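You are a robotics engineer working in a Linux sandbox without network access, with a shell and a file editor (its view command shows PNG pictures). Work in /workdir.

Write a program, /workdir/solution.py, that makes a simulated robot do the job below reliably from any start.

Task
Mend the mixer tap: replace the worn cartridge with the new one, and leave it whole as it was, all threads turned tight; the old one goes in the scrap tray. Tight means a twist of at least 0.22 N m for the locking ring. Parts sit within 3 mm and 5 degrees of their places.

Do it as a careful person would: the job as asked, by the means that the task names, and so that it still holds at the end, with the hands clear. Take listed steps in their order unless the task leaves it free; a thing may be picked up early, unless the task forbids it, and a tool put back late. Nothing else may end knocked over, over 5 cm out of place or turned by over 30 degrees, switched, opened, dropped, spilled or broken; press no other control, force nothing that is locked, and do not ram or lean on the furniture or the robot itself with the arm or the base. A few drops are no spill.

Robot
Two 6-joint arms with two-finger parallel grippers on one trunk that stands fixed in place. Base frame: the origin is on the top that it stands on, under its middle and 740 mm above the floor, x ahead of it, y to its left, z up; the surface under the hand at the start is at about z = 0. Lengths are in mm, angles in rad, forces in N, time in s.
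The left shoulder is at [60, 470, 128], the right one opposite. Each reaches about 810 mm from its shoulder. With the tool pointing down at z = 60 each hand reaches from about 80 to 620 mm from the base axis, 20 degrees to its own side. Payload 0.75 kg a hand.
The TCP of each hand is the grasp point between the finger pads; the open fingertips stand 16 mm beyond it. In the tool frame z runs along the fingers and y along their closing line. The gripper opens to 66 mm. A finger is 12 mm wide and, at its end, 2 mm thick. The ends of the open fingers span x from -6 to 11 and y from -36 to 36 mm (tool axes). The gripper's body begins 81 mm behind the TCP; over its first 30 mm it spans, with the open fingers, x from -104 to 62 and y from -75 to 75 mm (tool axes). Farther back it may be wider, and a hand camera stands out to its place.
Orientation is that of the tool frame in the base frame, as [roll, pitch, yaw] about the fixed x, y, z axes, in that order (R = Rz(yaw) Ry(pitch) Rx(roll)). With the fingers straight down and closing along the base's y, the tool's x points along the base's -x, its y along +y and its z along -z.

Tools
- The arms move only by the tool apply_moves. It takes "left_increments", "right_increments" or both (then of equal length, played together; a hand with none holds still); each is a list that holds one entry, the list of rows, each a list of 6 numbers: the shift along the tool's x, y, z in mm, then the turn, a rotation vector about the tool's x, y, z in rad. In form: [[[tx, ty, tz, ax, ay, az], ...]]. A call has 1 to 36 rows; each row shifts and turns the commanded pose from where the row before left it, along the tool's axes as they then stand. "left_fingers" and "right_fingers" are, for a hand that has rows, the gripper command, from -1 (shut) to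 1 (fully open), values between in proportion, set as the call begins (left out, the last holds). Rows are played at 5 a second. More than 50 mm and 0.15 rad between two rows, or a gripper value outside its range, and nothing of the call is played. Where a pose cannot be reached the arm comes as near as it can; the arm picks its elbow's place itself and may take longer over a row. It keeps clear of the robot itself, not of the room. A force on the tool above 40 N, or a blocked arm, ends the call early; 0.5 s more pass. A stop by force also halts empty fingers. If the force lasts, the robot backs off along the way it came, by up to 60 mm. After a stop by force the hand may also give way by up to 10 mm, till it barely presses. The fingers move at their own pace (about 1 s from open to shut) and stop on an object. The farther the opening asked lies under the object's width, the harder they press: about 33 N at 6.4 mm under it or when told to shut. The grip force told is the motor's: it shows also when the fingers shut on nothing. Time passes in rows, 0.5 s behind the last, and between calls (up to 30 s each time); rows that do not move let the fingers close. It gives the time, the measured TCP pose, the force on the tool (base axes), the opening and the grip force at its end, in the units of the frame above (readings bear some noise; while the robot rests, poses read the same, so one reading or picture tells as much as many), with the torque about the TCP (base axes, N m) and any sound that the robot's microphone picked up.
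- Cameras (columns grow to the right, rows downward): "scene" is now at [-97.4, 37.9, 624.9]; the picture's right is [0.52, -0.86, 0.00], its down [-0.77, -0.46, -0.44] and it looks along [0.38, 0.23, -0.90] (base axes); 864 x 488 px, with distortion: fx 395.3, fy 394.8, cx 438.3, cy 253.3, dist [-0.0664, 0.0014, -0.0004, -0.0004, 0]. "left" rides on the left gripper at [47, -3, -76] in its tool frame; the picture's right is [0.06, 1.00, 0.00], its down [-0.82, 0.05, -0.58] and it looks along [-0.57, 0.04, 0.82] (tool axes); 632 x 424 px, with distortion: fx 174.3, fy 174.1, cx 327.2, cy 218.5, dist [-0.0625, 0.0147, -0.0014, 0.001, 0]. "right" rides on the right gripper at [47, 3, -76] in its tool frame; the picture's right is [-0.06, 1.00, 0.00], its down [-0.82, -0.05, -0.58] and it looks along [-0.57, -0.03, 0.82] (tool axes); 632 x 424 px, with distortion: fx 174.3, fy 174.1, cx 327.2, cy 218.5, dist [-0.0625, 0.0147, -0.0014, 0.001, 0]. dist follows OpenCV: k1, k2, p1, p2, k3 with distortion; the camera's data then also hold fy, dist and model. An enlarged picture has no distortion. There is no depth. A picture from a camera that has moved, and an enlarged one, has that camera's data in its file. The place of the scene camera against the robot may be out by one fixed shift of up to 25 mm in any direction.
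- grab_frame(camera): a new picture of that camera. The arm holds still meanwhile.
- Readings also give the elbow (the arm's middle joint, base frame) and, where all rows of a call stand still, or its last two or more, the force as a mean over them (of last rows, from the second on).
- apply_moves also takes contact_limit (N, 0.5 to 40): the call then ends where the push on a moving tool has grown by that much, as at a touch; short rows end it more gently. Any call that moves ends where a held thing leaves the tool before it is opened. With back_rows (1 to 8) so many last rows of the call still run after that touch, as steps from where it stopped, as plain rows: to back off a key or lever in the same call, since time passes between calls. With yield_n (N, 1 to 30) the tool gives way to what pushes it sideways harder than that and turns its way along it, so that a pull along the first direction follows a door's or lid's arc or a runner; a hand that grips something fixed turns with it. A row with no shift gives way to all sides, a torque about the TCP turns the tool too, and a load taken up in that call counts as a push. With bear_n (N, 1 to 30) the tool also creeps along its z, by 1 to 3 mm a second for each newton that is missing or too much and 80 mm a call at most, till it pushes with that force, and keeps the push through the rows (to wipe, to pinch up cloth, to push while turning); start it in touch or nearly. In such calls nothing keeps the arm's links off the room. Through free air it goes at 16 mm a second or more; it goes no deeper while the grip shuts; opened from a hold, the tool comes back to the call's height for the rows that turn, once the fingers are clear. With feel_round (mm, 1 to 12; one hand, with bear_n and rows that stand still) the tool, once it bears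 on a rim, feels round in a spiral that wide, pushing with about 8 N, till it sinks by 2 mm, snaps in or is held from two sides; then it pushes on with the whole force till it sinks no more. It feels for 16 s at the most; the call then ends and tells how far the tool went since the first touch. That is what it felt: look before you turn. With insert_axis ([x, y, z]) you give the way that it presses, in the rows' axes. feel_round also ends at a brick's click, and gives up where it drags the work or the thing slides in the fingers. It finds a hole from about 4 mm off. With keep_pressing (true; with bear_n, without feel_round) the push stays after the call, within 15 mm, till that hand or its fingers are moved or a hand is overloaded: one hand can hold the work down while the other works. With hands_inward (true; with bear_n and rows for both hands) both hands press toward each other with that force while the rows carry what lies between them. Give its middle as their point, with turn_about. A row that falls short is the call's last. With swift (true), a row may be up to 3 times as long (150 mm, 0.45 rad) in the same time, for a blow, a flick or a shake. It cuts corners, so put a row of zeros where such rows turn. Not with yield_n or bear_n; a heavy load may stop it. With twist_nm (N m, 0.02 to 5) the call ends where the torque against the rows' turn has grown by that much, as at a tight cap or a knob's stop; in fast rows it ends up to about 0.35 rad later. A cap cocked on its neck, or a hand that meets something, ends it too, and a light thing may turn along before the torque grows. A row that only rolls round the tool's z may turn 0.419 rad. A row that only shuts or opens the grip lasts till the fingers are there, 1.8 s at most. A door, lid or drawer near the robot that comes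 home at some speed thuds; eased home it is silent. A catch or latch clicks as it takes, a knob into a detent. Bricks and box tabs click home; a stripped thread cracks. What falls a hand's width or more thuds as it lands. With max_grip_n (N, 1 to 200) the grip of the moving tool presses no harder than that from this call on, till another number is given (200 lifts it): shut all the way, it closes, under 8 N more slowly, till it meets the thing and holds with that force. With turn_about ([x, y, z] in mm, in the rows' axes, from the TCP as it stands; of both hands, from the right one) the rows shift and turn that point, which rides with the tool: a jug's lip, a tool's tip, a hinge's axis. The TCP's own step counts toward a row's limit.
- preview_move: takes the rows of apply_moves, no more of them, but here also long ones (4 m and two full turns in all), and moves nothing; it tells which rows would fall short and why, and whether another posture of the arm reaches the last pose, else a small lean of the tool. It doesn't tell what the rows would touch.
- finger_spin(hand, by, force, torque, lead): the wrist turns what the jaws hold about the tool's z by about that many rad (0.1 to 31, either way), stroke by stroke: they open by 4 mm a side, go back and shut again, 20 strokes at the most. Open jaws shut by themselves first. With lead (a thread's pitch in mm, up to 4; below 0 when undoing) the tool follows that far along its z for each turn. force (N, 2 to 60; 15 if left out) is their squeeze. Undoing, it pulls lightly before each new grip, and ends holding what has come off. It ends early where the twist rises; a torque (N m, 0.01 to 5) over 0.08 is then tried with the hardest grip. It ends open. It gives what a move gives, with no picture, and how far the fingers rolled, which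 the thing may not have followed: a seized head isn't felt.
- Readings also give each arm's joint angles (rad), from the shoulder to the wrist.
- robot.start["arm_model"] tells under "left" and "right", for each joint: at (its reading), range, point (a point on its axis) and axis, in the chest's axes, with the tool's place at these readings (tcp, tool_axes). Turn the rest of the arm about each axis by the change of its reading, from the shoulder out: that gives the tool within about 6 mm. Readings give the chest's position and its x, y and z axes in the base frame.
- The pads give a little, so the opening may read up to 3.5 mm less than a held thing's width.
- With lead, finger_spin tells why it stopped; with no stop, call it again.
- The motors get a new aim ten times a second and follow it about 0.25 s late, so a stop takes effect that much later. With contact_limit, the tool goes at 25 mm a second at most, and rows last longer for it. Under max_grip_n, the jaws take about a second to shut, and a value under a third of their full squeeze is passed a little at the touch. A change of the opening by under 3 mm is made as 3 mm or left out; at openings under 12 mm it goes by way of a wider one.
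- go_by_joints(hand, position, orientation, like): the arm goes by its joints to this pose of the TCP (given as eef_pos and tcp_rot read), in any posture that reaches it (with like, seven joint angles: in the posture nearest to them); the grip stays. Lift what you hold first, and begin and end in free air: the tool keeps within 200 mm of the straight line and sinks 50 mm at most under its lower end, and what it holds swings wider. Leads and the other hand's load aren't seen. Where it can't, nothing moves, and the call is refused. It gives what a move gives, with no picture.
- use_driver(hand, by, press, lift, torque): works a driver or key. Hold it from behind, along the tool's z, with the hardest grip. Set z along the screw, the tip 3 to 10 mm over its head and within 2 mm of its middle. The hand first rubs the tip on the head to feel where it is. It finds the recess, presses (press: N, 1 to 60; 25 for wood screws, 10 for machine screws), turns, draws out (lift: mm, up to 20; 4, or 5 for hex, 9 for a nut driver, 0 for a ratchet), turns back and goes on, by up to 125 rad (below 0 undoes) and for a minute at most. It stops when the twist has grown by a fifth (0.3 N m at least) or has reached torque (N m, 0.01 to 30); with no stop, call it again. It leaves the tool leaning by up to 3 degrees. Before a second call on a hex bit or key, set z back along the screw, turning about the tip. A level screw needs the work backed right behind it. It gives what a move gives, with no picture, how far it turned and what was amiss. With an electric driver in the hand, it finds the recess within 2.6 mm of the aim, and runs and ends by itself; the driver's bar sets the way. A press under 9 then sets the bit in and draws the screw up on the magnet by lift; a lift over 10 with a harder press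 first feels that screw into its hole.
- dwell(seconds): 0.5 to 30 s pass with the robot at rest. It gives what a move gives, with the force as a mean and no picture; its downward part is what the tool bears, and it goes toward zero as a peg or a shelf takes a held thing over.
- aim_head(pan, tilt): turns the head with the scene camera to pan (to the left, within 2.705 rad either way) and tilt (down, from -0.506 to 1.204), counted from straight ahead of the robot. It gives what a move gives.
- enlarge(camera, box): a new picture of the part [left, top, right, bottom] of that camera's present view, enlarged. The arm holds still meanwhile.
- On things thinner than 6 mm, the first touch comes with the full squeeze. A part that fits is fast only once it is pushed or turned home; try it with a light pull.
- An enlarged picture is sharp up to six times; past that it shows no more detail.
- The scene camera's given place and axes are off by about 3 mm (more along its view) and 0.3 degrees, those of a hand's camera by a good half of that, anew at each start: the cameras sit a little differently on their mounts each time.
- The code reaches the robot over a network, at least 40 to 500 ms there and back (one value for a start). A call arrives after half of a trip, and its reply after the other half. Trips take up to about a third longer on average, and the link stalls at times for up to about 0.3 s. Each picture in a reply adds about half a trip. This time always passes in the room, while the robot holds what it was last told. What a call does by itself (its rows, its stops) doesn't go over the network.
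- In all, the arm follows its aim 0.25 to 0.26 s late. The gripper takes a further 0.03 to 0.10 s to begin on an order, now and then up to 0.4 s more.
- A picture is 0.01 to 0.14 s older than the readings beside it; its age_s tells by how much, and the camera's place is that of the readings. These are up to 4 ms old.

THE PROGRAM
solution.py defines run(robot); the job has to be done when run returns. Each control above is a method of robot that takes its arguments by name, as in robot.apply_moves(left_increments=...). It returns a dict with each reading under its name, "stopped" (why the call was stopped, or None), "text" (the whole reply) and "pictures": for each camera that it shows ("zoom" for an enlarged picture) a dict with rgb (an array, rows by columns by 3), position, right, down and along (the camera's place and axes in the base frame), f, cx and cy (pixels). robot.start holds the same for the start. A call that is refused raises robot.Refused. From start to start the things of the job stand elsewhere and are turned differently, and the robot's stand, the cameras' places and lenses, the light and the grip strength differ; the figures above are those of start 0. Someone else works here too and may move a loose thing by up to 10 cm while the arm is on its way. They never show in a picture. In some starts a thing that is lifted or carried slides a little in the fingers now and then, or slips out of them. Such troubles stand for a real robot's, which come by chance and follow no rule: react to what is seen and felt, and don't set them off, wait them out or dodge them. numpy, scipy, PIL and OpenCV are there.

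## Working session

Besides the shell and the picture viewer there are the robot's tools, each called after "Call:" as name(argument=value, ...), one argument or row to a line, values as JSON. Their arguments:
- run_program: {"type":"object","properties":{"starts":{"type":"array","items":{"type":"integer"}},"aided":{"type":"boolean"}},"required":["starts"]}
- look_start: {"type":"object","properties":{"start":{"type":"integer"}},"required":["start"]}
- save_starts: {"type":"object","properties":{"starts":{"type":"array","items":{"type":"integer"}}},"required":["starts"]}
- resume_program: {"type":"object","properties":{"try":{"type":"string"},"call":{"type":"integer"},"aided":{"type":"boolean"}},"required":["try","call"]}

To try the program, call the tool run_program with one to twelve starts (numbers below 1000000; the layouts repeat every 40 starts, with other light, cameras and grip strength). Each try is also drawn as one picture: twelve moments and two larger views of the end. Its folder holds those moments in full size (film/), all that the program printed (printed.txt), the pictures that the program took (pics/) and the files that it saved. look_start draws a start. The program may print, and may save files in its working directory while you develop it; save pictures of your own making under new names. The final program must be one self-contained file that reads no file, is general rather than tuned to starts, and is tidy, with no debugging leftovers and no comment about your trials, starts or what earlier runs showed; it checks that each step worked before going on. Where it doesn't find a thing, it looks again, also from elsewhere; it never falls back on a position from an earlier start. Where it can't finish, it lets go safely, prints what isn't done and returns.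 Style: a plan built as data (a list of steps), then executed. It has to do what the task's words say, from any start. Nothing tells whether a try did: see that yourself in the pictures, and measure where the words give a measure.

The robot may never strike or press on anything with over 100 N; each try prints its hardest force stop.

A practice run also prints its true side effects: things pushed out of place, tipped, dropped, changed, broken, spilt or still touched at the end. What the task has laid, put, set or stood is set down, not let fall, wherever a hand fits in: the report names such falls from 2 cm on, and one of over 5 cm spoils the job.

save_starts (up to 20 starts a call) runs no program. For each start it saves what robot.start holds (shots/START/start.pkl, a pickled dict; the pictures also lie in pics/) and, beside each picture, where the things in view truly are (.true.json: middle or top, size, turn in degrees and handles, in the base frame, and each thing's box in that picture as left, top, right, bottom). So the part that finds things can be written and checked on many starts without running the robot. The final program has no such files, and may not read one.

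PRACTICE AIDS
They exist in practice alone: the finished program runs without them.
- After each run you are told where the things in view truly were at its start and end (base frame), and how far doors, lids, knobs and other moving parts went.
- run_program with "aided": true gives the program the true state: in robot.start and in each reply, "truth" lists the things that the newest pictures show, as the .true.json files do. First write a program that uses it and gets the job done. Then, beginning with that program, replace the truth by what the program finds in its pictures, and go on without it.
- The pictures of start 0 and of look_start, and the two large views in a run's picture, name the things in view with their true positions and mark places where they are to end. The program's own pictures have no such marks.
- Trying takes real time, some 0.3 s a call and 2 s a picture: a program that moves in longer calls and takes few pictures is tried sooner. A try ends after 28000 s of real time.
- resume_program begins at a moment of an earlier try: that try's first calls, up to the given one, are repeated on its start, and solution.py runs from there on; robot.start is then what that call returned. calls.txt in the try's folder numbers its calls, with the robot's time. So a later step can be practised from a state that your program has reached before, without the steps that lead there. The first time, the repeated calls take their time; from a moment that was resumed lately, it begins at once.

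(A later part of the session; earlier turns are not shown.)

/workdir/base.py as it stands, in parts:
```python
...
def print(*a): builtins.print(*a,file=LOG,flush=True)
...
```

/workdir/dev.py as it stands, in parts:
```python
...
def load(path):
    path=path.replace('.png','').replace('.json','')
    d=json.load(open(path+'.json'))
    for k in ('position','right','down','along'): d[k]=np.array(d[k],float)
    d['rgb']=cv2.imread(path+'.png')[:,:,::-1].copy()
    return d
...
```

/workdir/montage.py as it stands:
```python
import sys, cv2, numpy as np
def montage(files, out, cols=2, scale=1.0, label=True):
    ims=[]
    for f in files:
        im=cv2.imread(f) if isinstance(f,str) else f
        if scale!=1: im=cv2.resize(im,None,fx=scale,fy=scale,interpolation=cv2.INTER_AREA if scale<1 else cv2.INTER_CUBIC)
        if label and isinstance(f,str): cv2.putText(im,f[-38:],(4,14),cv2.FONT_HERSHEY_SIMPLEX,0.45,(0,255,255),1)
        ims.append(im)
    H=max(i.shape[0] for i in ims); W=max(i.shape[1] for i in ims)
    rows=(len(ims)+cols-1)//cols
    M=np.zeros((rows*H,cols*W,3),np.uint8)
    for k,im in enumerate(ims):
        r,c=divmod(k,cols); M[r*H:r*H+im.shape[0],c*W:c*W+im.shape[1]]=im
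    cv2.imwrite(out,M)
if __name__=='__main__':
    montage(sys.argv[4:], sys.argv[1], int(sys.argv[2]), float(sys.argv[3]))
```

View /workdir/start0/pics/000_scene.png

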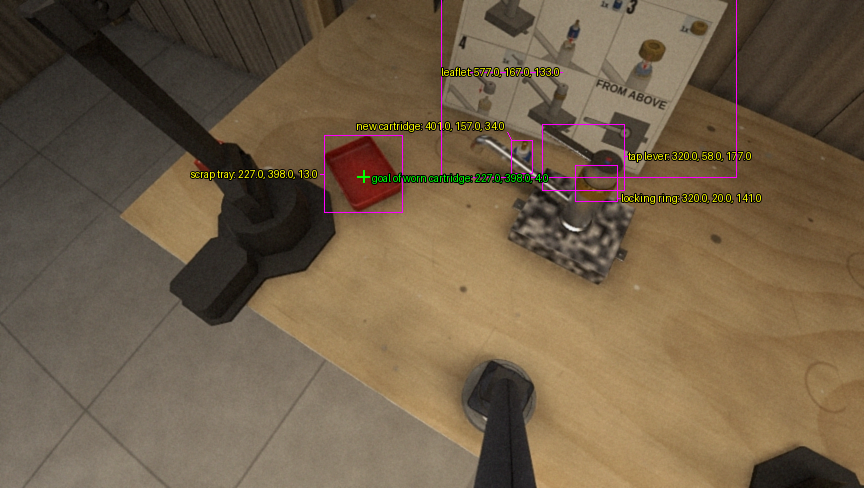

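```bash
cd /workdir && cat survey.py && python3 - <<'E'
import json,glob
for s in range(20):
    T={}
    for f in glob.glob(f'shots/{s}/pics/*.true.json'):
        for t in json.load(open(f))['things']: T[t['name']]=t
    import pickle
    st=pickle.load(open(f'shots/{s}/start.pkl','rb'))
    print(s, 'L',st['left_eef_pos'],'R',st['right_eef_pos'],'head',st['head pan, tilt'])
    for n in ('locking ring','new cartridge','scrap tray','leaflet','shelf stud box'):
        if n in T: print('    ',n,T[n]['centre'],T[n]['yaw'],end=';')
    print([n for n in T if n not in ('locking ring','new cartridge','scrap tray','leaflet','shelf stud box','tray','tap lever')])
E
ls runs/012_start1 runs/002_start0/pics; ls v
```

```text
import json,glob,pickle,numpy as np
for s in range(40):
    try: d=pickle.load(open(f'shots/{s}/start.pkl','rb'))
    except Exception as e: continue
    T={}
    for c in ('scene','left','right'):
        for t in json.load(open(f'shots/{s}/pics/000_{c}.true.json'))['things']: T[t['name']]=t
    print(s, d['left_eef_pos'], d['right_eef_pos'], d['head pan, tilt'], d['chest position'])
    for n,t in T.items():
        if n!='tray': print('    ',n,t.get('centre'),t['size'],t['yaw'],t.get('foot_top_z'))
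0 L [286.3, 305.6, 351.4] R [300.7, -470.0, 326.3] head [0.545, 1.114]
     locking ring [320.0, 20.0, 141.0] -90.0;     new cartridge [401.0, 157.0, 34.0] 57.0;     scrap tray [227.0, 398.0, 13.0] -119.0;     leaflet [577.0, 167.0, 133.0] -85.0;[]
1 L [253.6, 141.7, 350.1] R [300.5, -469.9, 326.5] head [-0.138, 1.072]
     locking ring [130.0, 130.0, 141.0] 90.0;     new cartridge [260.0, -45.0, 34.0] 21.0;     scrap tray [115.0, -262.0, 13.0] 89.0;     shelf stud box [340.0, -520.0, 14.0] 8.0;[]
2 L [299.5, 292.7, 351.0] R [300.3, -469.8, 326.0] head [0.185, 1.136]
     locking ring [320.0, 20.0, 141.0] -90.0;     new cartridge [186.0, 109.0, 34.0] -157.0;     scrap tray [257.0, 315.0, 13.0] 1.0;     leaflet [578.0, 78.0, 133.0] -77.0;[]
3 L [270.8, 227.8, 351.1] R [300.5, -470.2, 326.1] head [0.559, 1.11]
     locking ring [320.0, 20.0, 141.0] -90.0;     new cartridge [165.0, 53.0, 34.0] -118.0;     scrap tray [161.0, 272.0, 13.0] 89.0;     leaflet [552.0, 92.0, 133.0] -72.0;[]
4 L [258.4, 329.2, 351.5] R [300.4, -470.1, 326.4] head [-0.049, 1.155]
     locking ring [170.0, -30.0, 141.0] -90.0;     new cartridge [89.0, 113.0, 34.0] 2.0;     scrap tray [116.0, 251.0, 13.0] -83.0;[]
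5 L [264.0, 325.4, 351.7] R [300.6, -469.7, 326.5] head [0.63, 1.051]
     locking ring [320.0, 20.0, 141.0] -90.0;     new cartridge [102.0, 237.0, 34.0] -61.0;     scrap tray [287.0, 282.0, 13.0] -49.0;[]
6 L [308.8, 283.3, 351.0] R [300.6, -470.0, 326.0] head [0.36, 0.848]
     locking ring [320.0, 20.0, 141.0] -90.0;     new cartridge [169.0, 197.0, 34.0] 134.0;     scrap tray [310.0, 290.0, 13.0] -55.0;[]
7 L [287.3, 305.4, 351.6] R [300.6, -469.8, 326.0] head [0.073, 1.073]
     locking ring [170.0, -30.0, 141.0] -90.0;     new cartridge [67.0, 171.0, 34.0] 161.0;     scrap tray [202.0, 343.0, 13.0] -121.0;[]
8 L [275.4, 315.0, 352.1] R [300.5, -470.2, 326.1] head [0.534, 1.18]
     locking ring [170.0, -30.0, 141.0] -90.0;     new cartridge [75.0, 299.0, 34.0] -66.0;     scrap tray [54.0, 147.0, 13.0] -15.0;     leaflet [383.0, 68.0, 133.0] -75.0;[]
9 L [296.4, 418.6, 351.8] R [300.8, -470.2, 326.1] head [0.236, 1.119]
     locking ring [170.0, -30.0, 141.0] -90.0;     new cartridge [60.0, 233.0, 34.0] -3.0;     scrap tray [217.0, 315.0, 13.0] -71.0;[]
10 L [308.5, 418.7, 351.3] R [300.1, -469.9, 326.4] head [0.286, 0.967]
     locking ring [220.0, 20.0, 141.0] -90.0;     new cartridge [191.0, 194.0, 34.0] 179.0;     scrap tray [331.0, 407.0, 13.0] -59.0;[]
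11 L [285.7, 306.0, 351.7] R [300.2, -469.6, 326.5] head [0.473, 0.944]
     locking ring [320.0, 20.0, 141.0] -90.0;     new cartridge [191.0, 366.0, 34.0] -80.0;     scrap tray [326.0, 263.0, 13.0] -76.0;     leaflet [600.0, 130.0, 133.0] -81.0;[]
12 L [269.6, 391.6, 351.8] R [300.5, -469.7, 326.0] head [0.311, 1.201]
     locking ring [80.0, 180.0, 141.0] 90.0;     new cartridge [163.0, 41.0, 34.0] 60.0;     shelf stud box [290.0, -470.0, 14.0] 8.0;[]
13 L [258.9, 398.5, 351.7] R [300.5, -469.7, 325.9] head [0.086, 1.002]
     locking ring [170.0, -30.0, 141.0] -90.0;     new cartridge [61.0, 242.0, 34.0] -179.0;     scrap tray [285.0, 341.0, 13.0] -73.0;[]
14 L [317.4, 476.2, 352.2] R [300.6, -470.0, 325.9] head [-0.236, 1.18]
     locking ring [80.0, 180.0, 141.0] 90.0;     new cartridge [191.0, 91.0, 34.0] 134.0;     shelf stud box [290.0, -470.0, 14.0] 8.0;[]
15 L [312.3, 389.8, 351.5] R [300.5, -469.7, 326.3] head [-0.075, 1.112]
     locking ring [80.0, 180.0, 141.0] 90.0;     new cartridge [165.0, 11.0, 34.0] 34.0;     shelf stud box [290.0, -470.0, 14.0] 8.0;[]
16 L [281.6, 310.3, 351.1] R [300.6, -470.0, 326.1] head [0.36, 1.073]
     locking ring [170.0, -30.0, 141.0] -90.0;     new cartridge [9.0, 281.0, 34.0] 69.0;     scrap tray [160.0, 239.0, 13.0] -97.0;[]
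17 L [271.8, 318.8, 351.3] R [300.0, -470.0, 326.2] head [0.665, 1.086]
     locking ring [170.0, -30.0, 141.0] -90.0;     new cartridge [58.0, 119.0, 34.0] 26.0;     scrap tray [195.0, 278.0, 13.0] 31.0;[]
18 L [240.5, 342.9, 352.5] R [300.6, -469.6, 325.9] head [0.349, 0.82]
     locking ring [320.0, 20.0, 141.0] -90.0;     new cartridge [240.0, 222.0, 34.0] 131.0;     scrap tray [224.0, 399.0, 13.0] -115.0;[]
19 L [276.7, 351.6, 351.4] R [300.3, -470.0, 326.1] head [0.276, 1.08]
     locking ring [170.0, -30.0, 141.0] -90.0;     new cartridge [30.0, 112.0, 34.0] 8.0;     scrap tray [145.0, 229.0, 13.0] -75.0;     leaflet [369.0, 58.0, 133.0] -88.0;[]
runs/002_start0/pics:
000_left.json
000_left.png
000_right.json
000_right.png
000_scene.json
000_scene.png
002_scene.json
002_scene.png
003_zoom.json
003_zoom.png
004_zoom.json
004_zoom.png
005_zoom.json
005_zoom.png

runs/012_start1:
calls.txt
data.pkl
film
film.png
log.txt
pics
printed.txt
solution.py
a.png
b.png
c.png
```

```bash
cd /workdir && python3 montage.py v/a.png 2 1 runs/002_start0/pics/002_scene.png runs/002_start0/pics/00[345]_zoom.png; cat runs/012_start1/log.txt | head -60; cat runs/012_start1/calls.txt | head -50; ls runs/012_start1/pics
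```

```text
         181.7 p [130.9 139.  195. ] err [-0.4  0.3 -4. ] q6 1.26 lag [-0.7 -3.9 -9.1 -0.5  7.3  8.5] F [ 1.9 -9.9  1.4] T [ 0.13 -0.01 -0.02] w 65.5 0.1 
         183.2 p [130.8 138.9 169.7] err [0.  1.9 4.5] q6 1.26 lag [ 1.6 18.3 -5.9 -0.5  2.1  4.7] F [ 1.7 -4.4  5. ] T [ 0.32 -0.03 -0.1 ] w 65.5 0.1 
settle 4 err [-0.2 -0.4  1.3] [-0.12  0.03 -0.2 ] F [-1.1  1.7 -7.8] T [-0.33  0.02  0.02]
grip     190.0 p [131.1 137.7 154.9] err [-1.71  3.72 -6.7 ] q6 1.27 lag [ -3.4  -3.4 -19.3   1.8   5.6  -3.1] F [-0.6 -6.5 -0.7] T [1.36 0.01 0.02] w 41.5 30.1 
      T worn cartridge [130.0, 130.0, 146.0] [35.0, 41.0, 68.0] 90.0 0 [112.0, 180.0]
lift     191.9 p [131.1 137.6 155. ] err [ -1.71   3.62 -14.6 ] q6 1.27 lag [ -4.2  -9.6 -38.8   2.9  30.6  -1.2] F [ -3.2   7.9 -28.4] T [-0.88 -0.17  0.05] w 41.5 29.5 
      T worn cartridge [130.0, 130.0, 146.0] [35.0, 41.0, 68.0] 90.0 0 [112.0, 180.0]
lift     193.4 p [131.2 137.5 155.3] err [ -1.61   3.52 -22.3 ] q6 1.27 lag [ -3.8 -23.3 -49.    2.6  41.1  -3.7] F [ 1.8 -2.8  3.4] T [0.32 0.22 0.  ] w 41.5 30.5 stopped in row 2 (left hand): the force on the tool passed its limit at 44 N (the readings are from after the stop); the commanded pose is now the measured one
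      T worn cartridge [130.0, 130.0, 146.0] [35.0, 41.0, 68.0] 90.0 0 [112.0, 180.0]
lift     194.5 p [131.1 137.5 155.3] err [ -1.71   3.52 -30.3 ] q6 1.27 lag [ -4.1 -27.4 -71.2   2.5  67.4  -2.9] F [ -1.7   8.  -15.9] T [-1.22 -0.13  0.07] w 41.5 30.0 
      T worn cartridge [130.0, 130.0, 146.0] [35.0, 41.0, 68.0] 90.0 0 [112.0, 180.0]
lift     195.9 p [131.  134.8 155.5] err [ -1.81   0.82 -38.1 ] q6 1.28 lag [ -6.4 -42.8 -79.1   2.7  84.9  -9.2] F [ 0.8 -9.6  2.8] T [ 0.44 -0.23  0.12] w 36.6 30.1 stopped in row 2 (left hand): the force on the tool passed its limit at 40 N (the readings are from after the stop); the commanded pose is now the measured one
      T worn cartridge [130.0, 129.0, 146.0] [35.0, 41.0, 68.0] 90.0 1 [112.0, 180.0]
lift     197.2 p [130.9 134.8 155.6] err [ -1.91   0.82 -46.  ] q6 1.28 lag [ -6.1 -47.7 -99.9   1.6 107.2  -7.6] F [ -1.3   3.  -23. ] T [-0.15 -0.19  0.02] w 36.6 29.2 
      T worn cartridge [130.0, 129.0, 146.0] [35.0, 41.0, 68.0] 90.0 1 [112.0, 180.0]
lift     198.3 p [130.9 134.5 156. ] err [ -1.91   0.52 -53.6 ] q6 1.28 lag [  -5.7  -60.  -111.2    0.6  115.9   -8.8] F [ -1.2   0.2 -33. ] T [-0.12 -0.11  0.1 ] w 36.4 29.7 
      T worn cartridge [130.0, 129.0, 146.0] [35.0, 41.0, 68.0] 90.0 2 [112.0, 181.0]
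lift     199.6 p [131.5 135.4 163.4] err [ -1.31   1.42 -54.2 ] q6 1.28 lag [  -4.6  -56.  -117.7    2.9  114.8   -7.1] F [1.  1.7 6.8] T [0.38 0.19 0.01] w 33.8 29.7 stopped in row 2 (left hand): the force on the tool passed its limit at 41 N (the readings are from after the stop); the commanded pose is now the measured one
      T worn cartridge [130.0, 128.0, 153.0] [35.0, 41.0, 68.0] 90.0 4 [118.0, 188.0]
lift     200.8 p [131.1 135.6 164.5] err [ -1.71   1.62 -61.1 ] q6 1.28 lag [  -6.1  -56.9 -139.7    3.7  134.8   -7.7] F [-1.6 11.4 -6.1] T [-0.26 -0.13  0.01] w 33.8 30.1 
      T worn cartridge [130.0, 128.0, 154.0] [35.0, 41.0, 68.0] 90.0 4 [119.0, 189.0]
         202.2 p [130.6 135.4 164.8] err [ -0.2  -1.6 -60.4] q6 1.29 lag [  -3.9  -68.2 -124.3    3.6  130.7   -5.7] F [ 2.1 -4.8  0.4] T [-0.12 -0.04  0.01] w 33.8 30.0 
         203.4 p [134.  140.  167.1] err [-156.  -190.   -32.9] q6 1.2 lag [-766.2 -222.6  120.1  -68.   130.9 -721.7] F [-2.2 -6.3 -4.8] T [-0.61 -0.04 -0.06] w 34.0 30.3 stopped in row 3 (left hand): the force on the tool passed its limit at 43 N (the readings are from after the stop); the commanded pose is now the measured one
         204.8 p [132.4 138.3 156.7] err [-157.6 -191.7   66.7] q6 1.22 lag [-779.5 -109.9  361.   -54.6 -205.8 -749. ] F [-1.1  4.8 -1.8] T [-0.29 -0.15  0.03] w 33.4 29.9 stopped in row 3 (left hand): the force on the tool passed its limit at 47 N (the readings are from after the stop); the commanded pose is now the measured one
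         206.3 p [132.5 139.2 157.1] err [-157.5 -190.8  102.1] q6 1.22 lag [-780.4  -16.1  396.   -51.  -300.7 -750. ] F [-2.1  7.8 -5.2] T [-0.38  0.   -0.03] w 33.8 29.9 stopped in row 4 (left hand): the force on the tool passed its limit at 57 N (the readings are from after the stop); the commanded pose is now the measured one
      T worn cartridge [130.0, 131.0, 147.0] [35.0, 41.0, 68.0] 92.0 2 [112.0, 181.0]
press    207.6 p [132.3 139.1 157.1] err [-157.7 -190.9  104.6] q6 1.22 lag [-779.8  -11.2  400.6  -52.9 -311.1 -747.2] F [-1.7  5.9 -0.1] T [-0.01 -0.11 -0.02] w 33.8 30.2 
      T worn cartridge [130.0, 131.0, 147.0] [35.0, 41.0, 68.0] 92.0 2 [112.0, 181.0]
press    208.5 p [132.3 139.1 157.1] err [-157.7 -190.9  107.1] q6 1.22 lag [-779.8   -5.5  404.5  -52.8 -320.7 -747.4] F [-0.5  2.1  9.6] T [ 0.56 -0.07 -0.01] w 33.8 29.7 
      T worn cartridge [130.0, 131.0, 147.0] [35.0, 41.0, 68.0] 92.0 2 [112.0, 181.0]
press    209.5 p [132.5 138.7 157.1] err [-157.5 -191.3  109.6] q6 1.22 lag [-780.3    0.5  408.   -51.5 -327.6 -748.3] F [ 0.5 -1.8 12.9] T [ 0.56  0.02 -0.08] w 33.8 29.6 
      T worn cartridge [130.0, 130.0, 147.0] [35.0, 41.0, 68.0] 92.0 2 [112.0, 181.0]
         210.4 p [132.6 138.5 157. ] err [-157.4 -191.5  107.5] q6 1.22 lag [-780.2   -4.9  405.5  -51.6 -319.7 -748. ] F [-1.4  4.   8. ] T [ 0.12 -0.07  0.  ] w 33.8 29.9 
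         212.4 p [132.5 136.  156.3] err [-157.5 -194.   106.8] q6 1.21 lag [-779.    -7.1  405.   -57.6 -307.5 -745. ] F [-0.7 -0.5  3.2] T [-0.3  -0.02  0.04] w 65.7 0.0 
      T worn cartridge [130.0, 129.0, 146.0] [35.0, 41.0, 68.0] 92.0 0 [112.0, 180.0]
         214.0 p [133.6 143.3 261.2] err [-156.4 -186.7   91.7] q6 1.23 lag [-769.7 -162.8  474.5  -58.3 -261.  -750. ] F [-0.9  1.2 -7.3] T [-0.25 -0.03 -0.04] w 65.7 0.0 
         215.9 p [ 43.   20.8 311. ] err [-157.  -179.2  111. ] q6 1.53 lag [-513.  -542.6 1092.5  -26.9 -471.9 -516.7] F [  0.3  20.6 -14.6] T [-0.23  0.07 -0.01] w 65.7 0.1 
         217.1 p [ 13.1  -7.9 308.5] err [-117.7 -144.9  113.3] q6 1.6 lag [-310.4 -702.1 1460.7  -18.3 -693.6 -325.6] F [ 0.5 11.7 -6. ] T [-0.26 -0.02  0.05] w 65.7 0.0 
settle 7 err [-0.3  0.9  0.4] [ 0.3   0.4  -0.05] F [ 0.4 -0.9  6.8] T [ 0.29  0.02 -0.09]
         238.5 p [128.3 136.9 169.6] err [-118.14 -156.09   99.26] q6 -0.33 lag [-581.  -100.8  471.9  -51.4 -322.3 -558.6] F [  1.7 -12.6   2.7] T [ 0.19 -0.01  0.01] w 65.7 0.1 
settle 7 err [ 0.3 -0.1  1. ] [-0.45 -0.03 -0.15] F [ 0.3 -1.1 -6. ] T [-0.32 -0.19  0.04]
         249.2 p [131.5 135.3 184.4] err [-117.73 -155.2    99.64] q6 -1.91 lag [-573.1 -113.5  478.6  -51.2 -313.5 -551. ] F [ 0.3 -6.9 -0.2] T [-0.14 -0.12  0.  ] w 65.7 0.1 
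settle 7 err [0. 1. 1.] [0.03 0.65 0.  ] F [ 1.2 -2.2  3.9] T [ 0.25 -0.01 -0.02]
         261.2 p [ 82.8  56.5 330.6] err [-117.2 -143.5  110.6] q6 -0.14 lag [-413.1 -425.5  917.9  -36.6 -422.1 -419. ] F [ -1.   18.8 -15.6] T [-0.28 -0.06 -0.02] w 65.7 0.0 
         263.1 p [ 96.2  17.2 331.9] err [-163.8  -42.8  111.9] q6 -0.14 lag [-361.1 -192.7  734.7  -43.4 -476.2 -380.3] F [ -2.6  16.1 -11.7] T [-0.22 -0.07  0.07] w 65.7 0.1 
         264.1 p [ 97.2  10.6 323.7] err [-162.8   45.6  143.7] q6 -0.14 lag [-283.7  402.5 -235.5  -32.1 -101.3 -290.3] F [  1.5 -11.8   9.8] T [ 0.32  0.07 -0.01] w 65.7 0.0 
         265.6 p [ 98.    4.7 236.9] err [-164.    39.7  136.9] q6 0.18 lag [-286.1  371.6 -180.5  -26.9 -150.6 -266.1] F [  2.3 -23.    8.4] T [ 0.28  0.06 -0.05] w 65.7 0.0 
         269.8 p [ 98.2   5.6 236.9] err [-163.8   40.6  136.9] q6 -1.38 lag [-284.8  379.9 -193.7  -28.4 -141.2 -282.7] F [  1.1 -16.4   6. ] T [0.31 0.07 0.02] w 65.7 0.0 
         274.4 p [ 98.7   5.5 238. ] err [-163.3   40.5  138. ] q6 -2.95 lag [-285.1  381.7 -192.6  -25.  -140.1 -275.7] F [ 0.6 -8.5 -0.4] T [-0.02 -0.06  0.07] w 65.7 0.1 
1 3.5 s apply_moves
2 4.6 s apply_moves
3 5.6 s apply_moves
4 6.9 s apply_moves
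5 7.9 s apply_moves
6 8.9 s apply_moves
7 9.8 s apply_moves
8 10.8 s apply_moves
9 11.8 s apply_moves
10 14.3 s apply_moves
11 17.9 s apply_moves
12 20.2 s apply_moves
13 22.2 s apply_moves
14 23.1 s apply_moves
15 24.1 s apply_moves
16 25.1 s apply_moves
17 26.1 s apply_moves
18 27.0 s apply_moves
19 27.9 s apply_moves
20 28.2 s grab_frame
21 30.1 s apply_moves
22 32.7 s apply_moves
23 33.9 s apply_moves
24 34.1 s grab_frame
25 34.5 s enlarge
26 36.3 s apply_moves
27 38.5 s apply_moves
28 39.4 s apply_moves
29 40.4 s apply_moves
30 41.3 s apply_moves
31 42.3 s apply_moves
32 43.4 s apply_moves
33 44.4 s apply_moves
34 44.7 s enlarge
35 46.4 s apply_moves
36 47.4 s apply_moves
37 49.7 s apply_moves
38 50.7 s apply_moves
39 51.6 s apply_moves
40 52.6 s apply_moves
41 53.5 s apply_moves
42 54.5 s apply_moves
43 56.6 s apply_moves
44 56.9 s grab_frame
45 58.0 s apply_moves
46 59.7 s apply_moves
47 61.5 s apply_moves
48 63.2 s apply_moves
49 65.0 s apply_moves
50 65.9 s apply_moves
175_zoom.json
175_zoom.png
178_left.json
178_left.png
179_zoom.json
179_zoom.png
189_zoom.json
189_zoom.png
194_left.json
194_left.png
213_zoom.json
213_zoom.png
223_zoom.json
223_zoom.png
234_zoom.json
234_zoom.png
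236_scene.json
236_scene.png
237_zoom.json
237_zoom.png
241_left.json
241_left.png
242_zoom.json
242_zoom.png
244_left.json
244_left.png
245_zoom.json
245_zoom.png
247_left.json
247_left.png
248_zoom.json
248_zoom.png
```

View /workdir/v/a.png

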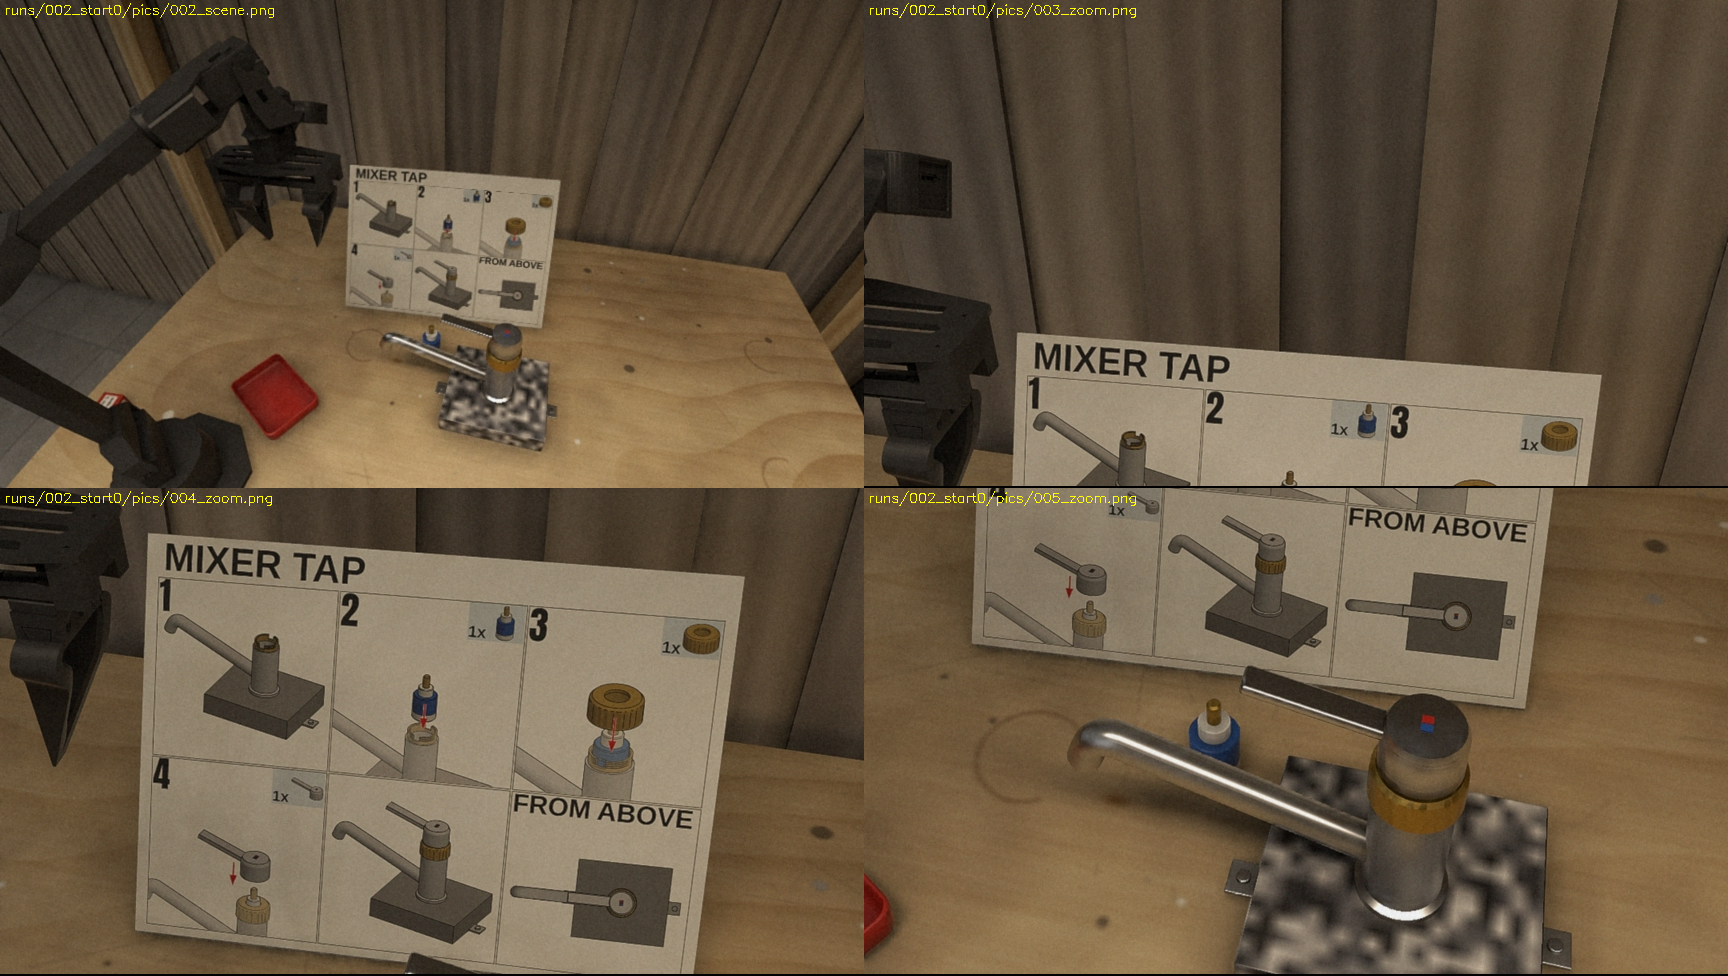

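```bash
cd /workdir && nproc && free -g | head -2; sed -n '/^dR=/,$p' runs/011_start1/solution.py; cat runs/011_start1/log.txt | cut -c1-220 | head -40; echo; sed -n '/^dR=/,$p' runs/008_start1/solution.py; cut -c1-200 runs/008_start1/log.txt | head -50
```

```text
2
               total        used        free      shared  buff/cache   available
Mem:               3           0           3           0           0           3
dR=rv(np.radians([-1.5,-2.63,3.53])); dp=np.array([-0.8,-7,4.8])
def run(robot):
    c=np.array([130,130,141])
    a=Arm(robot,'left',MODEL)
    R=dR.T@down(np.pi/2)
    a.cp=a.p+[0.5,0,7]
    def at(z,dx=0,dy=0): return np.array([c[0]+dx,c[1]+dy,z])-dp
    a.go(at(230),R); a.go([190,290,200]); a.go([190,290,60]); a.go([190,290,20],step=10); tr(robot,only='ring')
    press(a,robot,name='ring')
    a.go(a.cp+[0,0,4]); r=a.go(a.cp,hold=3,fingers=1); tr(robot,r,'ring'); a.go(a.cp+[0,0,70]); robot.enlarge(camera='left',box=[220,90,430,230])
    a.go([190,290,220]); a.go(at(220)); settle(a,at(200),R); robot.enlarge(camera='left',box=[260,110,400,204])
    p=robot.grab_frame(camera='scene')['pictures']['scene']; zoomat(robot,'scene',p,[c[0],c[1],150],60,34)
    R2=dR.T@down(np.pi); a.go(a.cp,R2); settle(a,at(200),R2); robot.enlarge(camera='left',box=[260,110,400,204])
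    a.go(at(200,-40,0)); robot.enlarge(camera='left',box=[260,150,400,244])
    a.go(at(200),R); settle(a,at(200),R)
         139.6 p [131.6 137.2 214.1] err [  0.8   0.2 -11.1] q6 -0.3 lag [  2.9  -3.7 -32.9  -0.8  32.8   2.7] F [ 0.5  0.6 -9.3] T [-0.26 -0.11  0.06] w 51.4 29.3 
         141.6 p [191.1 286.2 195.8] err [ 1.1 -3.8 -4.2] q6 -0.73 lag [  8.9  -4.2 -10.7 -17.1  29.   20.9] F [ 5.5 -7.9  4.4] T [ 0.21  0.22 -0.01] w 51.4 30.1 
         143.3 p [193.2 284.3  61.3] err [ 3.2 -5.7  1.3] q6 -0.74 lag [  8.8   5.6   0.6 -17.9  28.9  24.6] F [ 1.3 -1.1  5.5] T [ 0.26  0.1  -0.02] w 51.4 29.0 
         144.9 p [194.  282.5  21.1] err [ 4.  -7.5  1.1] q6 -0.75 lag [  7.4   0.3   5.5 -21.8  29.9  29.4] F [ 1.2 -0.6  5.9] T [ 0.24  0.18 -0.02] w 51.4 29.7 
      T locking ring [194.0, 276.0, 17.0] [52.0, 52.0, 24.0] 25.0 2 [4.0, 30.0]
press    146.2 p [193.9 281.8  18.2] err [ 3.9 -8.2  0.7] q6 -0.75 lag [  5.3  -2.4   6.6 -22.2  31.5  27.7] F [ 3.2 -1.2  6.2] T [ 0.27  0.13 -0.05] w 51.4 29.5 
      T locking ring [194.0, 276.0, 14.0] [52.0, 52.0, 24.0] 25.0 2 [2.0, 27.0]
press    147.2 p [193.8 281.8  16.6] err [ 3.8 -8.2  1.6] q6 -0.75 lag [  5.5   1.1   7.1 -23.2  28.2  30.7] F [ 2.4 -0.4 14.7] T [ 0.42  0.46 -0.07] w 51.4 29.3 
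      T locking ring [194.0, 276.0, 13.0] [52.0, 52.0, 24.0] 25.0 2 [0.0, 26.0]
press    148.1 p [193.8 281.7  16.5] err [ 3.8 -8.3  4. ] q6 -0.76 lag [  5.2   8.5  10.5 -22.8  17.3  34.9] F [-0.4  3.4 29.3] T [ 0.63  0.87 -0.19] w 51.4 29.8 
      T locking ring [193.0, 275.0, 13.0] [52.0, 52.0, 24.0] 25.0 2 [0.0, 26.0]
press    149.3 p [193.7 281.5  16.5] err [ 3.7 -8.5  6.5] q6 -0.77 lag [  5.4  17.2  12.9 -24.4   7.5  40.2] F [0.1 0.  3.5] T [-0.13  0.06 -0.09] w 51.4 30.1 stopped in row 1 (left hand): the force on the tool passed it
      T locking ring [193.0, 275.0, 13.0] [52.0, 52.0, 24.0] 25.0 2 [0.0, 26.0]
press    150.3 p [193.7 281.5  16.6] err [ 3.7 -8.5  9.1] q6 -0.76 lag [  4.8  26.1  15.6 -23.1  -3.4  38.3] F [-0.7  2.3 12.9] T [ 0.41  0.51 -0.05] w 51.4 30.1 
      T locking ring [193.0, 275.0, 13.0] [52.0, 52.0, 24.0] 25.0 2 [0.0, 26.0]
         151.2 p [193.6 281.5  16.6] err [ 3.6 -8.5  5.1] q6 -0.76 lag [  5.1  12.8  11.1 -24.6  13.8  40. ] F [ 0.2  0.2 -3.4] T [-0.26 -0.11  0.02] w 51.4 29.2 
         153.0 p [193.4 281.9  16.8] err [ 3.4 -8.1  5.3] q6 -0.76 lag [  5.6  13.   11.7 -24.6  10.1  39.5] F [-0.6  0.1 -4.2] T [-0.26 -0.17  0.05] w 65.5 0.0 
      T locking ring [194.0, 276.0, 12.0] [52.0, 52.0, 24.0] 25.0 0 [0.0, 24.0]
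         154.3 p [190.1 287.   80.5] err [ 0.1 -3.  -1. ] q6 -0.75 lag [  8.3   2.2  -5.7 -20.7  21.3  39. ] F [-0.8  0.7 -8.4] T [-0.26 -0.07  0.02] w 65.5 0.1 
         156.4 p [190.2 290.  218.9] err [ 0.2  0.  -1.1] q6 -0.75 lag [ 16.5  11.7 -12.5 -17.5  18.4  41. ] F [-0.2 -1.8 -8.3] T [-0.26 -0.13 -0.03] w 65.5 0.0 
         158.3 p [130.  142.3 226.3] err [-0.8  5.3 11.1] q6 -0.31 lag [ -0.6  43.6 -12.1   3.1   6.2  16.3] F [-1.8 10.5 -7.6] T [-0.19  0.06 -0.04] w 65.5 0.0 
settle 3 err [0.1 0.4 0.3] [-0.11 -0.17  0.36] F [ 1.4 -3.6  6. ] T [ 0.24  0.14 -0.04]
         166.0 p [132.7 135.7 186.2] err [ 0.77 -1.92  5.36] q6 1.25 lag [-2.2 11.   5.7  5.2  6.3 16.9] F [  2.5 -11.6   2.6] T [0.11 0.03 0.  ] w 65.5 0.0 
settle 1 err [-0.2  0.3  0.8] [-0.42 -0.07 -0.07] F [-1.4 12.6 -6.3] T [-0.26 -0.13 -0.05]
         168.6 p [ 93.3 136.5 198.3] err [ 2.5 -0.5  3.1] q6 1.38 lag [-0.4 12.  -2.3 12.8 11.  16. ] F [ 2.2 -7.1 -2.6] T [-0.29 -0.12 -0.04] w 65.5 0.1 
         172.4 p [129.4 137.2 199.6] err [-1.4  0.2  4.4] q6 -0.29 lag [-8.  15.2 -2.4  7.   5.8 -2.8] F [ 0.2 -7.3  0. ] T [0.21 0.1  0.01] w 65.5 0.1 
settle 6 err [ 0.  -0.4 -0.3] [0.19 0.04 0.14] F [  2.  -13.1   3.4] T [-0.17 -0.07  0.04]

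dR=rv(np.radians([-1.5,-2.63,3.53])); dp=np.array([-2.4,-4.4,4.8])
def run(robot):
    T=truth(robot.start); c=np.array(T['locking ring']['centre'])
    a=Arm(robot,'left')
    R=dR.T@down(np.pi/2)
    def at(z,dx=0,dy=0): return np.array([c[0]+dx,c[1]+dy,z])-dp
    a.go(at(260),R); a.go(at(220),R); settle(a,at(215),R)
    a.go(a.cp+[0,0,-30],step=10); settle(a,at(178),R)
    a.go(a.cp,hold=6,fingers=-1)
    a.go(a.cp+[0,0,70],step=5)
    a.go([300,260,230]); a.go([300,260,50]); settle(a,[300,260,40],R); tr(robot,only='lever')
    r=a.go(a.cp+[0,0,-45],step=3,contact_limit=6); said(r); tr(robot,r,'lever')
    a.cp=a.p.copy()
    r=a.go(a.cp,hold=6,fingers=1); tr(robot,r,'lever')
    r=a.go(a.cp+[0,0,60]); tr(robot,only='lever'); robot.enlarge(camera='left',box=[200,60,450,230])
    a.go([300,260,230]); a.go(at(230)); a.go(at(200)); settle(a,at(195),R); robot.enlarge(camera='left',box=[220,90,430,230])
    a.go(a.cp+[0,0,-40],step=10); settle(a,at(148),R); tr(robot,only='ring'); robot.enlarge(camera='left',box=[220,90,430,230])
    for k in range(5):
        r=robot.finger_spin(hand='left',by=-3.14,force=30,lead=-1.5); a.take(r); a.show('spin'); said(r); tr(robot,only='ring')
        if a.w<55: break
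    robot.enlarge(camera='left',box=[220,90,430,230])
         3.5 p [133.7 131.7 251.5] err [ 1.3 -2.7 -3.7] dq [  299.   -207.8   617.2    33.2  -369.7 -1314.6] lag [ -0.9 -18.2   8.8   4.8  -4.5 -14.1] F [  3.7 -13.2   6.7] T [0.3  0.   0.05] w 66.0 0
         4.6 p [133.5 132.5 210.9] err [ 1.1 -1.9 -4.3] dq [   0.    -4.2  140.4   -0.2 -136.9   -9.5] lag [ -0.9 -16.3   4.6   4.7  -1.3  -9.6] F [  3.7 -13.9   5.6] T [ 0.29  0.   -0.01] w 66.0 0.0 
settle 1 err [-0.1  0.1  0.4] [-0.05 -0.06  0.08] F [  3.3 -14.    5.9] T [0.27 0.15 0.01]
         6.9 p [132.4 135.  186.2] err [ 0.23 -1.56  0.46] dq [  -0.4  -19.2  104.8    3.5 -114.4  -13.8] lag [ -5.   -6.3   9.1   7.9  -4.8 -10.4] F [ 2.6 -9.   4.9] T [0.25 0.12 0.03] w 66.0 0.1 
settle 5 err [0.3 0.1 0.4] [-0.05 -0.06 -0.04] F [-3.3 12.  -5.9] T [-0.29 -0.14 -0.01]
         14.3 p [130.5 134.8 173.9] err [-2.25  2.59  0.62] dq [  2.2  20.5  18.    5.9 -15.9   0.9] lag [ -7.2  10.   -9.7   4.5  -0.2 -11.2] F [-3.4  8.3  0.4] T [-0.44 -0.08  0.02] w 43.0 30.1 
         17.9 p [131.8 131.4 235.2] err [-0.95 -0.81 -8.08] dq [  -1.2    6.9 -213.    -0.7  223.8    5.3] lag [ -6.  -13.1 -11.9   4.9   7.1  -5.9] F [-1.3  4.4 -9.1] T [-0.32  0.    0.01] w 43.0 30.
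         20.2 p [297.1 259.2 229.7] err [-2.9 -0.8 -0.3] dq [-623.7  -90.9  122.6  -22.1  -25.  -624.8] lag [-3.   1.4 -2.9 -7.7 -4.6 -4.6] F [-2.1  1.7 -3. ] T [0.11 0.3  0.01] w 43.0 30.0 
         22.2 p [301.  257.9  56.4] err [ 1.  -2.1  6.4] dq [  -2.7  167.6  411.6   -0.9 -600.3   -9.4] lag [-0.3 15.3  6.1 -4.9 -6.3 -2.7] F [ 2.6 -2.3  5.5] T [ 0.21  0.13 -0.02] w 43.0 30.0 
settle 6 err [-0.1  0.3  1.4] [-0.04 -0.   -0.15] F [-1.4 -0.4 -8.6] T [-0.21 -0.24  0.02]
      T tap lever [300.0, 220.0, 44.0] [121.0, 45.0, 45.0] 89.0 1 [20.0, 67.0]
         30.1 p [303.2 258.2  40.8] err [-1.05 -1.5  37.46] dq [ -0.3  25.7  28.5  -8.8 -71.   -0.3] lag [  -2.5   85.4   41.2   -5.9 -125.9   -0.9] F [-1.3  1.5 -2.4] T [-0.21 -0.22  0.05] w 43.0 30.
   >> stopped in row 6 (left hand): the force on the tool changed by as much as was asked; the commanded pose now lies on the row's line, as far along as the tool got
      T tap lever [303.0, 218.0, 44.0] [121.0, 45.0, 45.0] 89.0 1 [20.0, 67.0]
         32.7 p [303.1 258.6  40.7] err [-0.1  0.4 -0.1] dq [-0.7 -0.7  1.4 -0.  -0.7 -0.7] lag [ 3.8  1.1 -1.9 -6.   1.5  5.8] F [ 5.6 -2.5 -0.7] T [-0.02 -0.01  0.06] w 66.0 0.2 
      T tap lever [307.0, 217.0, 23.0] [121.0, 45.0, 45.0] 95.0 0 [0.0, 45.0]
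         33.9 p [300.9 260.4  91.1] err [-2.3  2.2 -9.7] dq [  0.2 -88.2 -83.4  -1.  191.6   0.5] lag [  3.5 -16.8 -16.1  -5.3  13.5   6. ] F [-1.3  1.1 -7.6] T [-0.22 -0.13  0.03] w 66.0 0.1 
      T tap lever [307.0, 217.0, 23.0] [121.0, 45.0, 45.0] 95.0 0 [0.0, 45.0]
         36.3 p [299.7 261.1 221.1] err [-0.3  1.1 -8.9] dq [   0.8 -113.  -320.8   -0.7  433.8    4.3] lag [  5.  -10.3 -19.   -4.8  10.    5.3] F [-1.3  0.7 -8. ] T [-0.23 -0.13 -0.01] w 66.0 0.1 
         38.5 p [133.1 140.3 225.9] err [0.7 5.9 0.7] dq [634.5  47.6 -69.8   3.   -3.2 636.2] lag [ -0.3  17.4 -17.6  10.4  -1.5  -1.8] F [-2.5 12.6 -7.1] T [ 0.22 -0.05 -0.02] w 66.0 0.2 
         39.4 p [132.8 136.9 202.6] err [0.4 2.5 7.4] dq [  1.2   3.3  73.9   3.3 -95.    1.8] lag [-1.4 20.7  1.1  7.2 -5.6 -5.7] F [ 0.9 -1.4  5.9] T [ 0.29 -0.03 -0.01] w 66.0 0.1 
settle 5 err [-0.1 -0.1 -0.7] [-0.33  0.07  0.08] F [ 1.5 -2.6  5.5] T [ 0.27  0.1  -0.05]
         46.4 p [132.7 133.2 150.5] err [0.95 0.35 6.78] dq [ -10.1   59.4  107.4   22.9 -139.1  -12.2] lag [ -2.7  16.4   4.2  10.   -4.7 -12.2] F [ 0.8 -1.7  6. ] T [0.29 0.06 0.05] w 66.0 0.1 
settle 1 err [0.1 0.2 0.2] [0.08 0.05 0.14] F [ 0.9 -2.9  6.2] T [0.31 0.1  0.02]
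      T locking ring [130.0, 130.0, 141.0] [52.0, 52.0, 24.0] 90.0 0 [129.0, 153.0]
spin     71.3 p [131.7 140.4 143.2] err [0.52 6.26 6.75] dq [  -0.5   -3.6   30.2   -2.3   -8.  2929. ] lag [   -2.1    24.2    -5.7    13.8   -18.7 -2947.6] F [ 1.7 -5.2  3.4] T [0.26 0.1  0.01] w 65
   >> left_mean force: [1.54, -3.6, 1.99] | fingers rolled: -3.142 | strokes: 3
      T locking ring [130.0, 130.0, 142.0] [52.0, 52.0, 24.0] -90.0 0 [130.0, 154.0]
spin     122.1 p [130.5 135.5 142.7] err [-0.68  1.36  6.25] dq [  2.1   4.2  -3.7   8.5 -16.9 -87.1] lag [   -4.2    20.     -2.      5.4    -1.8 -2860.4] F [ 0.7 -2.6  0.7] T [0.05 0.14 0.03] w 65.8
   >> left_mean force: [0.48, -2.63, 0.87] | fingers rolled: -3.142 | strokes: 2
      T locking ring [130.0, 130.0, 143.0] [52.0, 52.0, 24.0] 89.0 0 [131.0, 155.0]
spin     193.1 p [130.9 137.7 128.8] err [-0.28  3.56 -7.65] dq [-10.7  21.5  23.5  14.2 -22.6 469.1] lag [   6.5   -1.5  -25.6   -8.8   20.8 2953.7] F [1.8 0.6 2.3] T [-0.29 -0.15 -0.47] w 66.0 0.2 
   >> left_mean force: [1.72, -0.11, 2.13] | fingers rolled: -1.292 | strokes: 4
      T locking ring [130.0, 130.0, 144.0] [52.0, 52.0, 24.0] 160.0 0 [132.0, 155.0]
spin     232.6 p [130.4 137.2 122.7] err [ -0.78   3.06 -13.75] dq [   -2.3    10.7     8.8     8.2   -14.2 -1629.4] lag [    8.8   -12.2   -34.3   -17.1    35.1 -1700.1] F [ 1.2 -2.8  1.8] T [-0.34 -
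   >> left_mean force: [1.18, -2.84, 1.25] | fingers rolled: 0.0 | strokes: 0 | stopped: the grip shut on nothing
      T locking ring [130.0, 130.0, 144.0] [52.0, 52.0, 24.0] 160.0 0 [132.0, 155.0]
```

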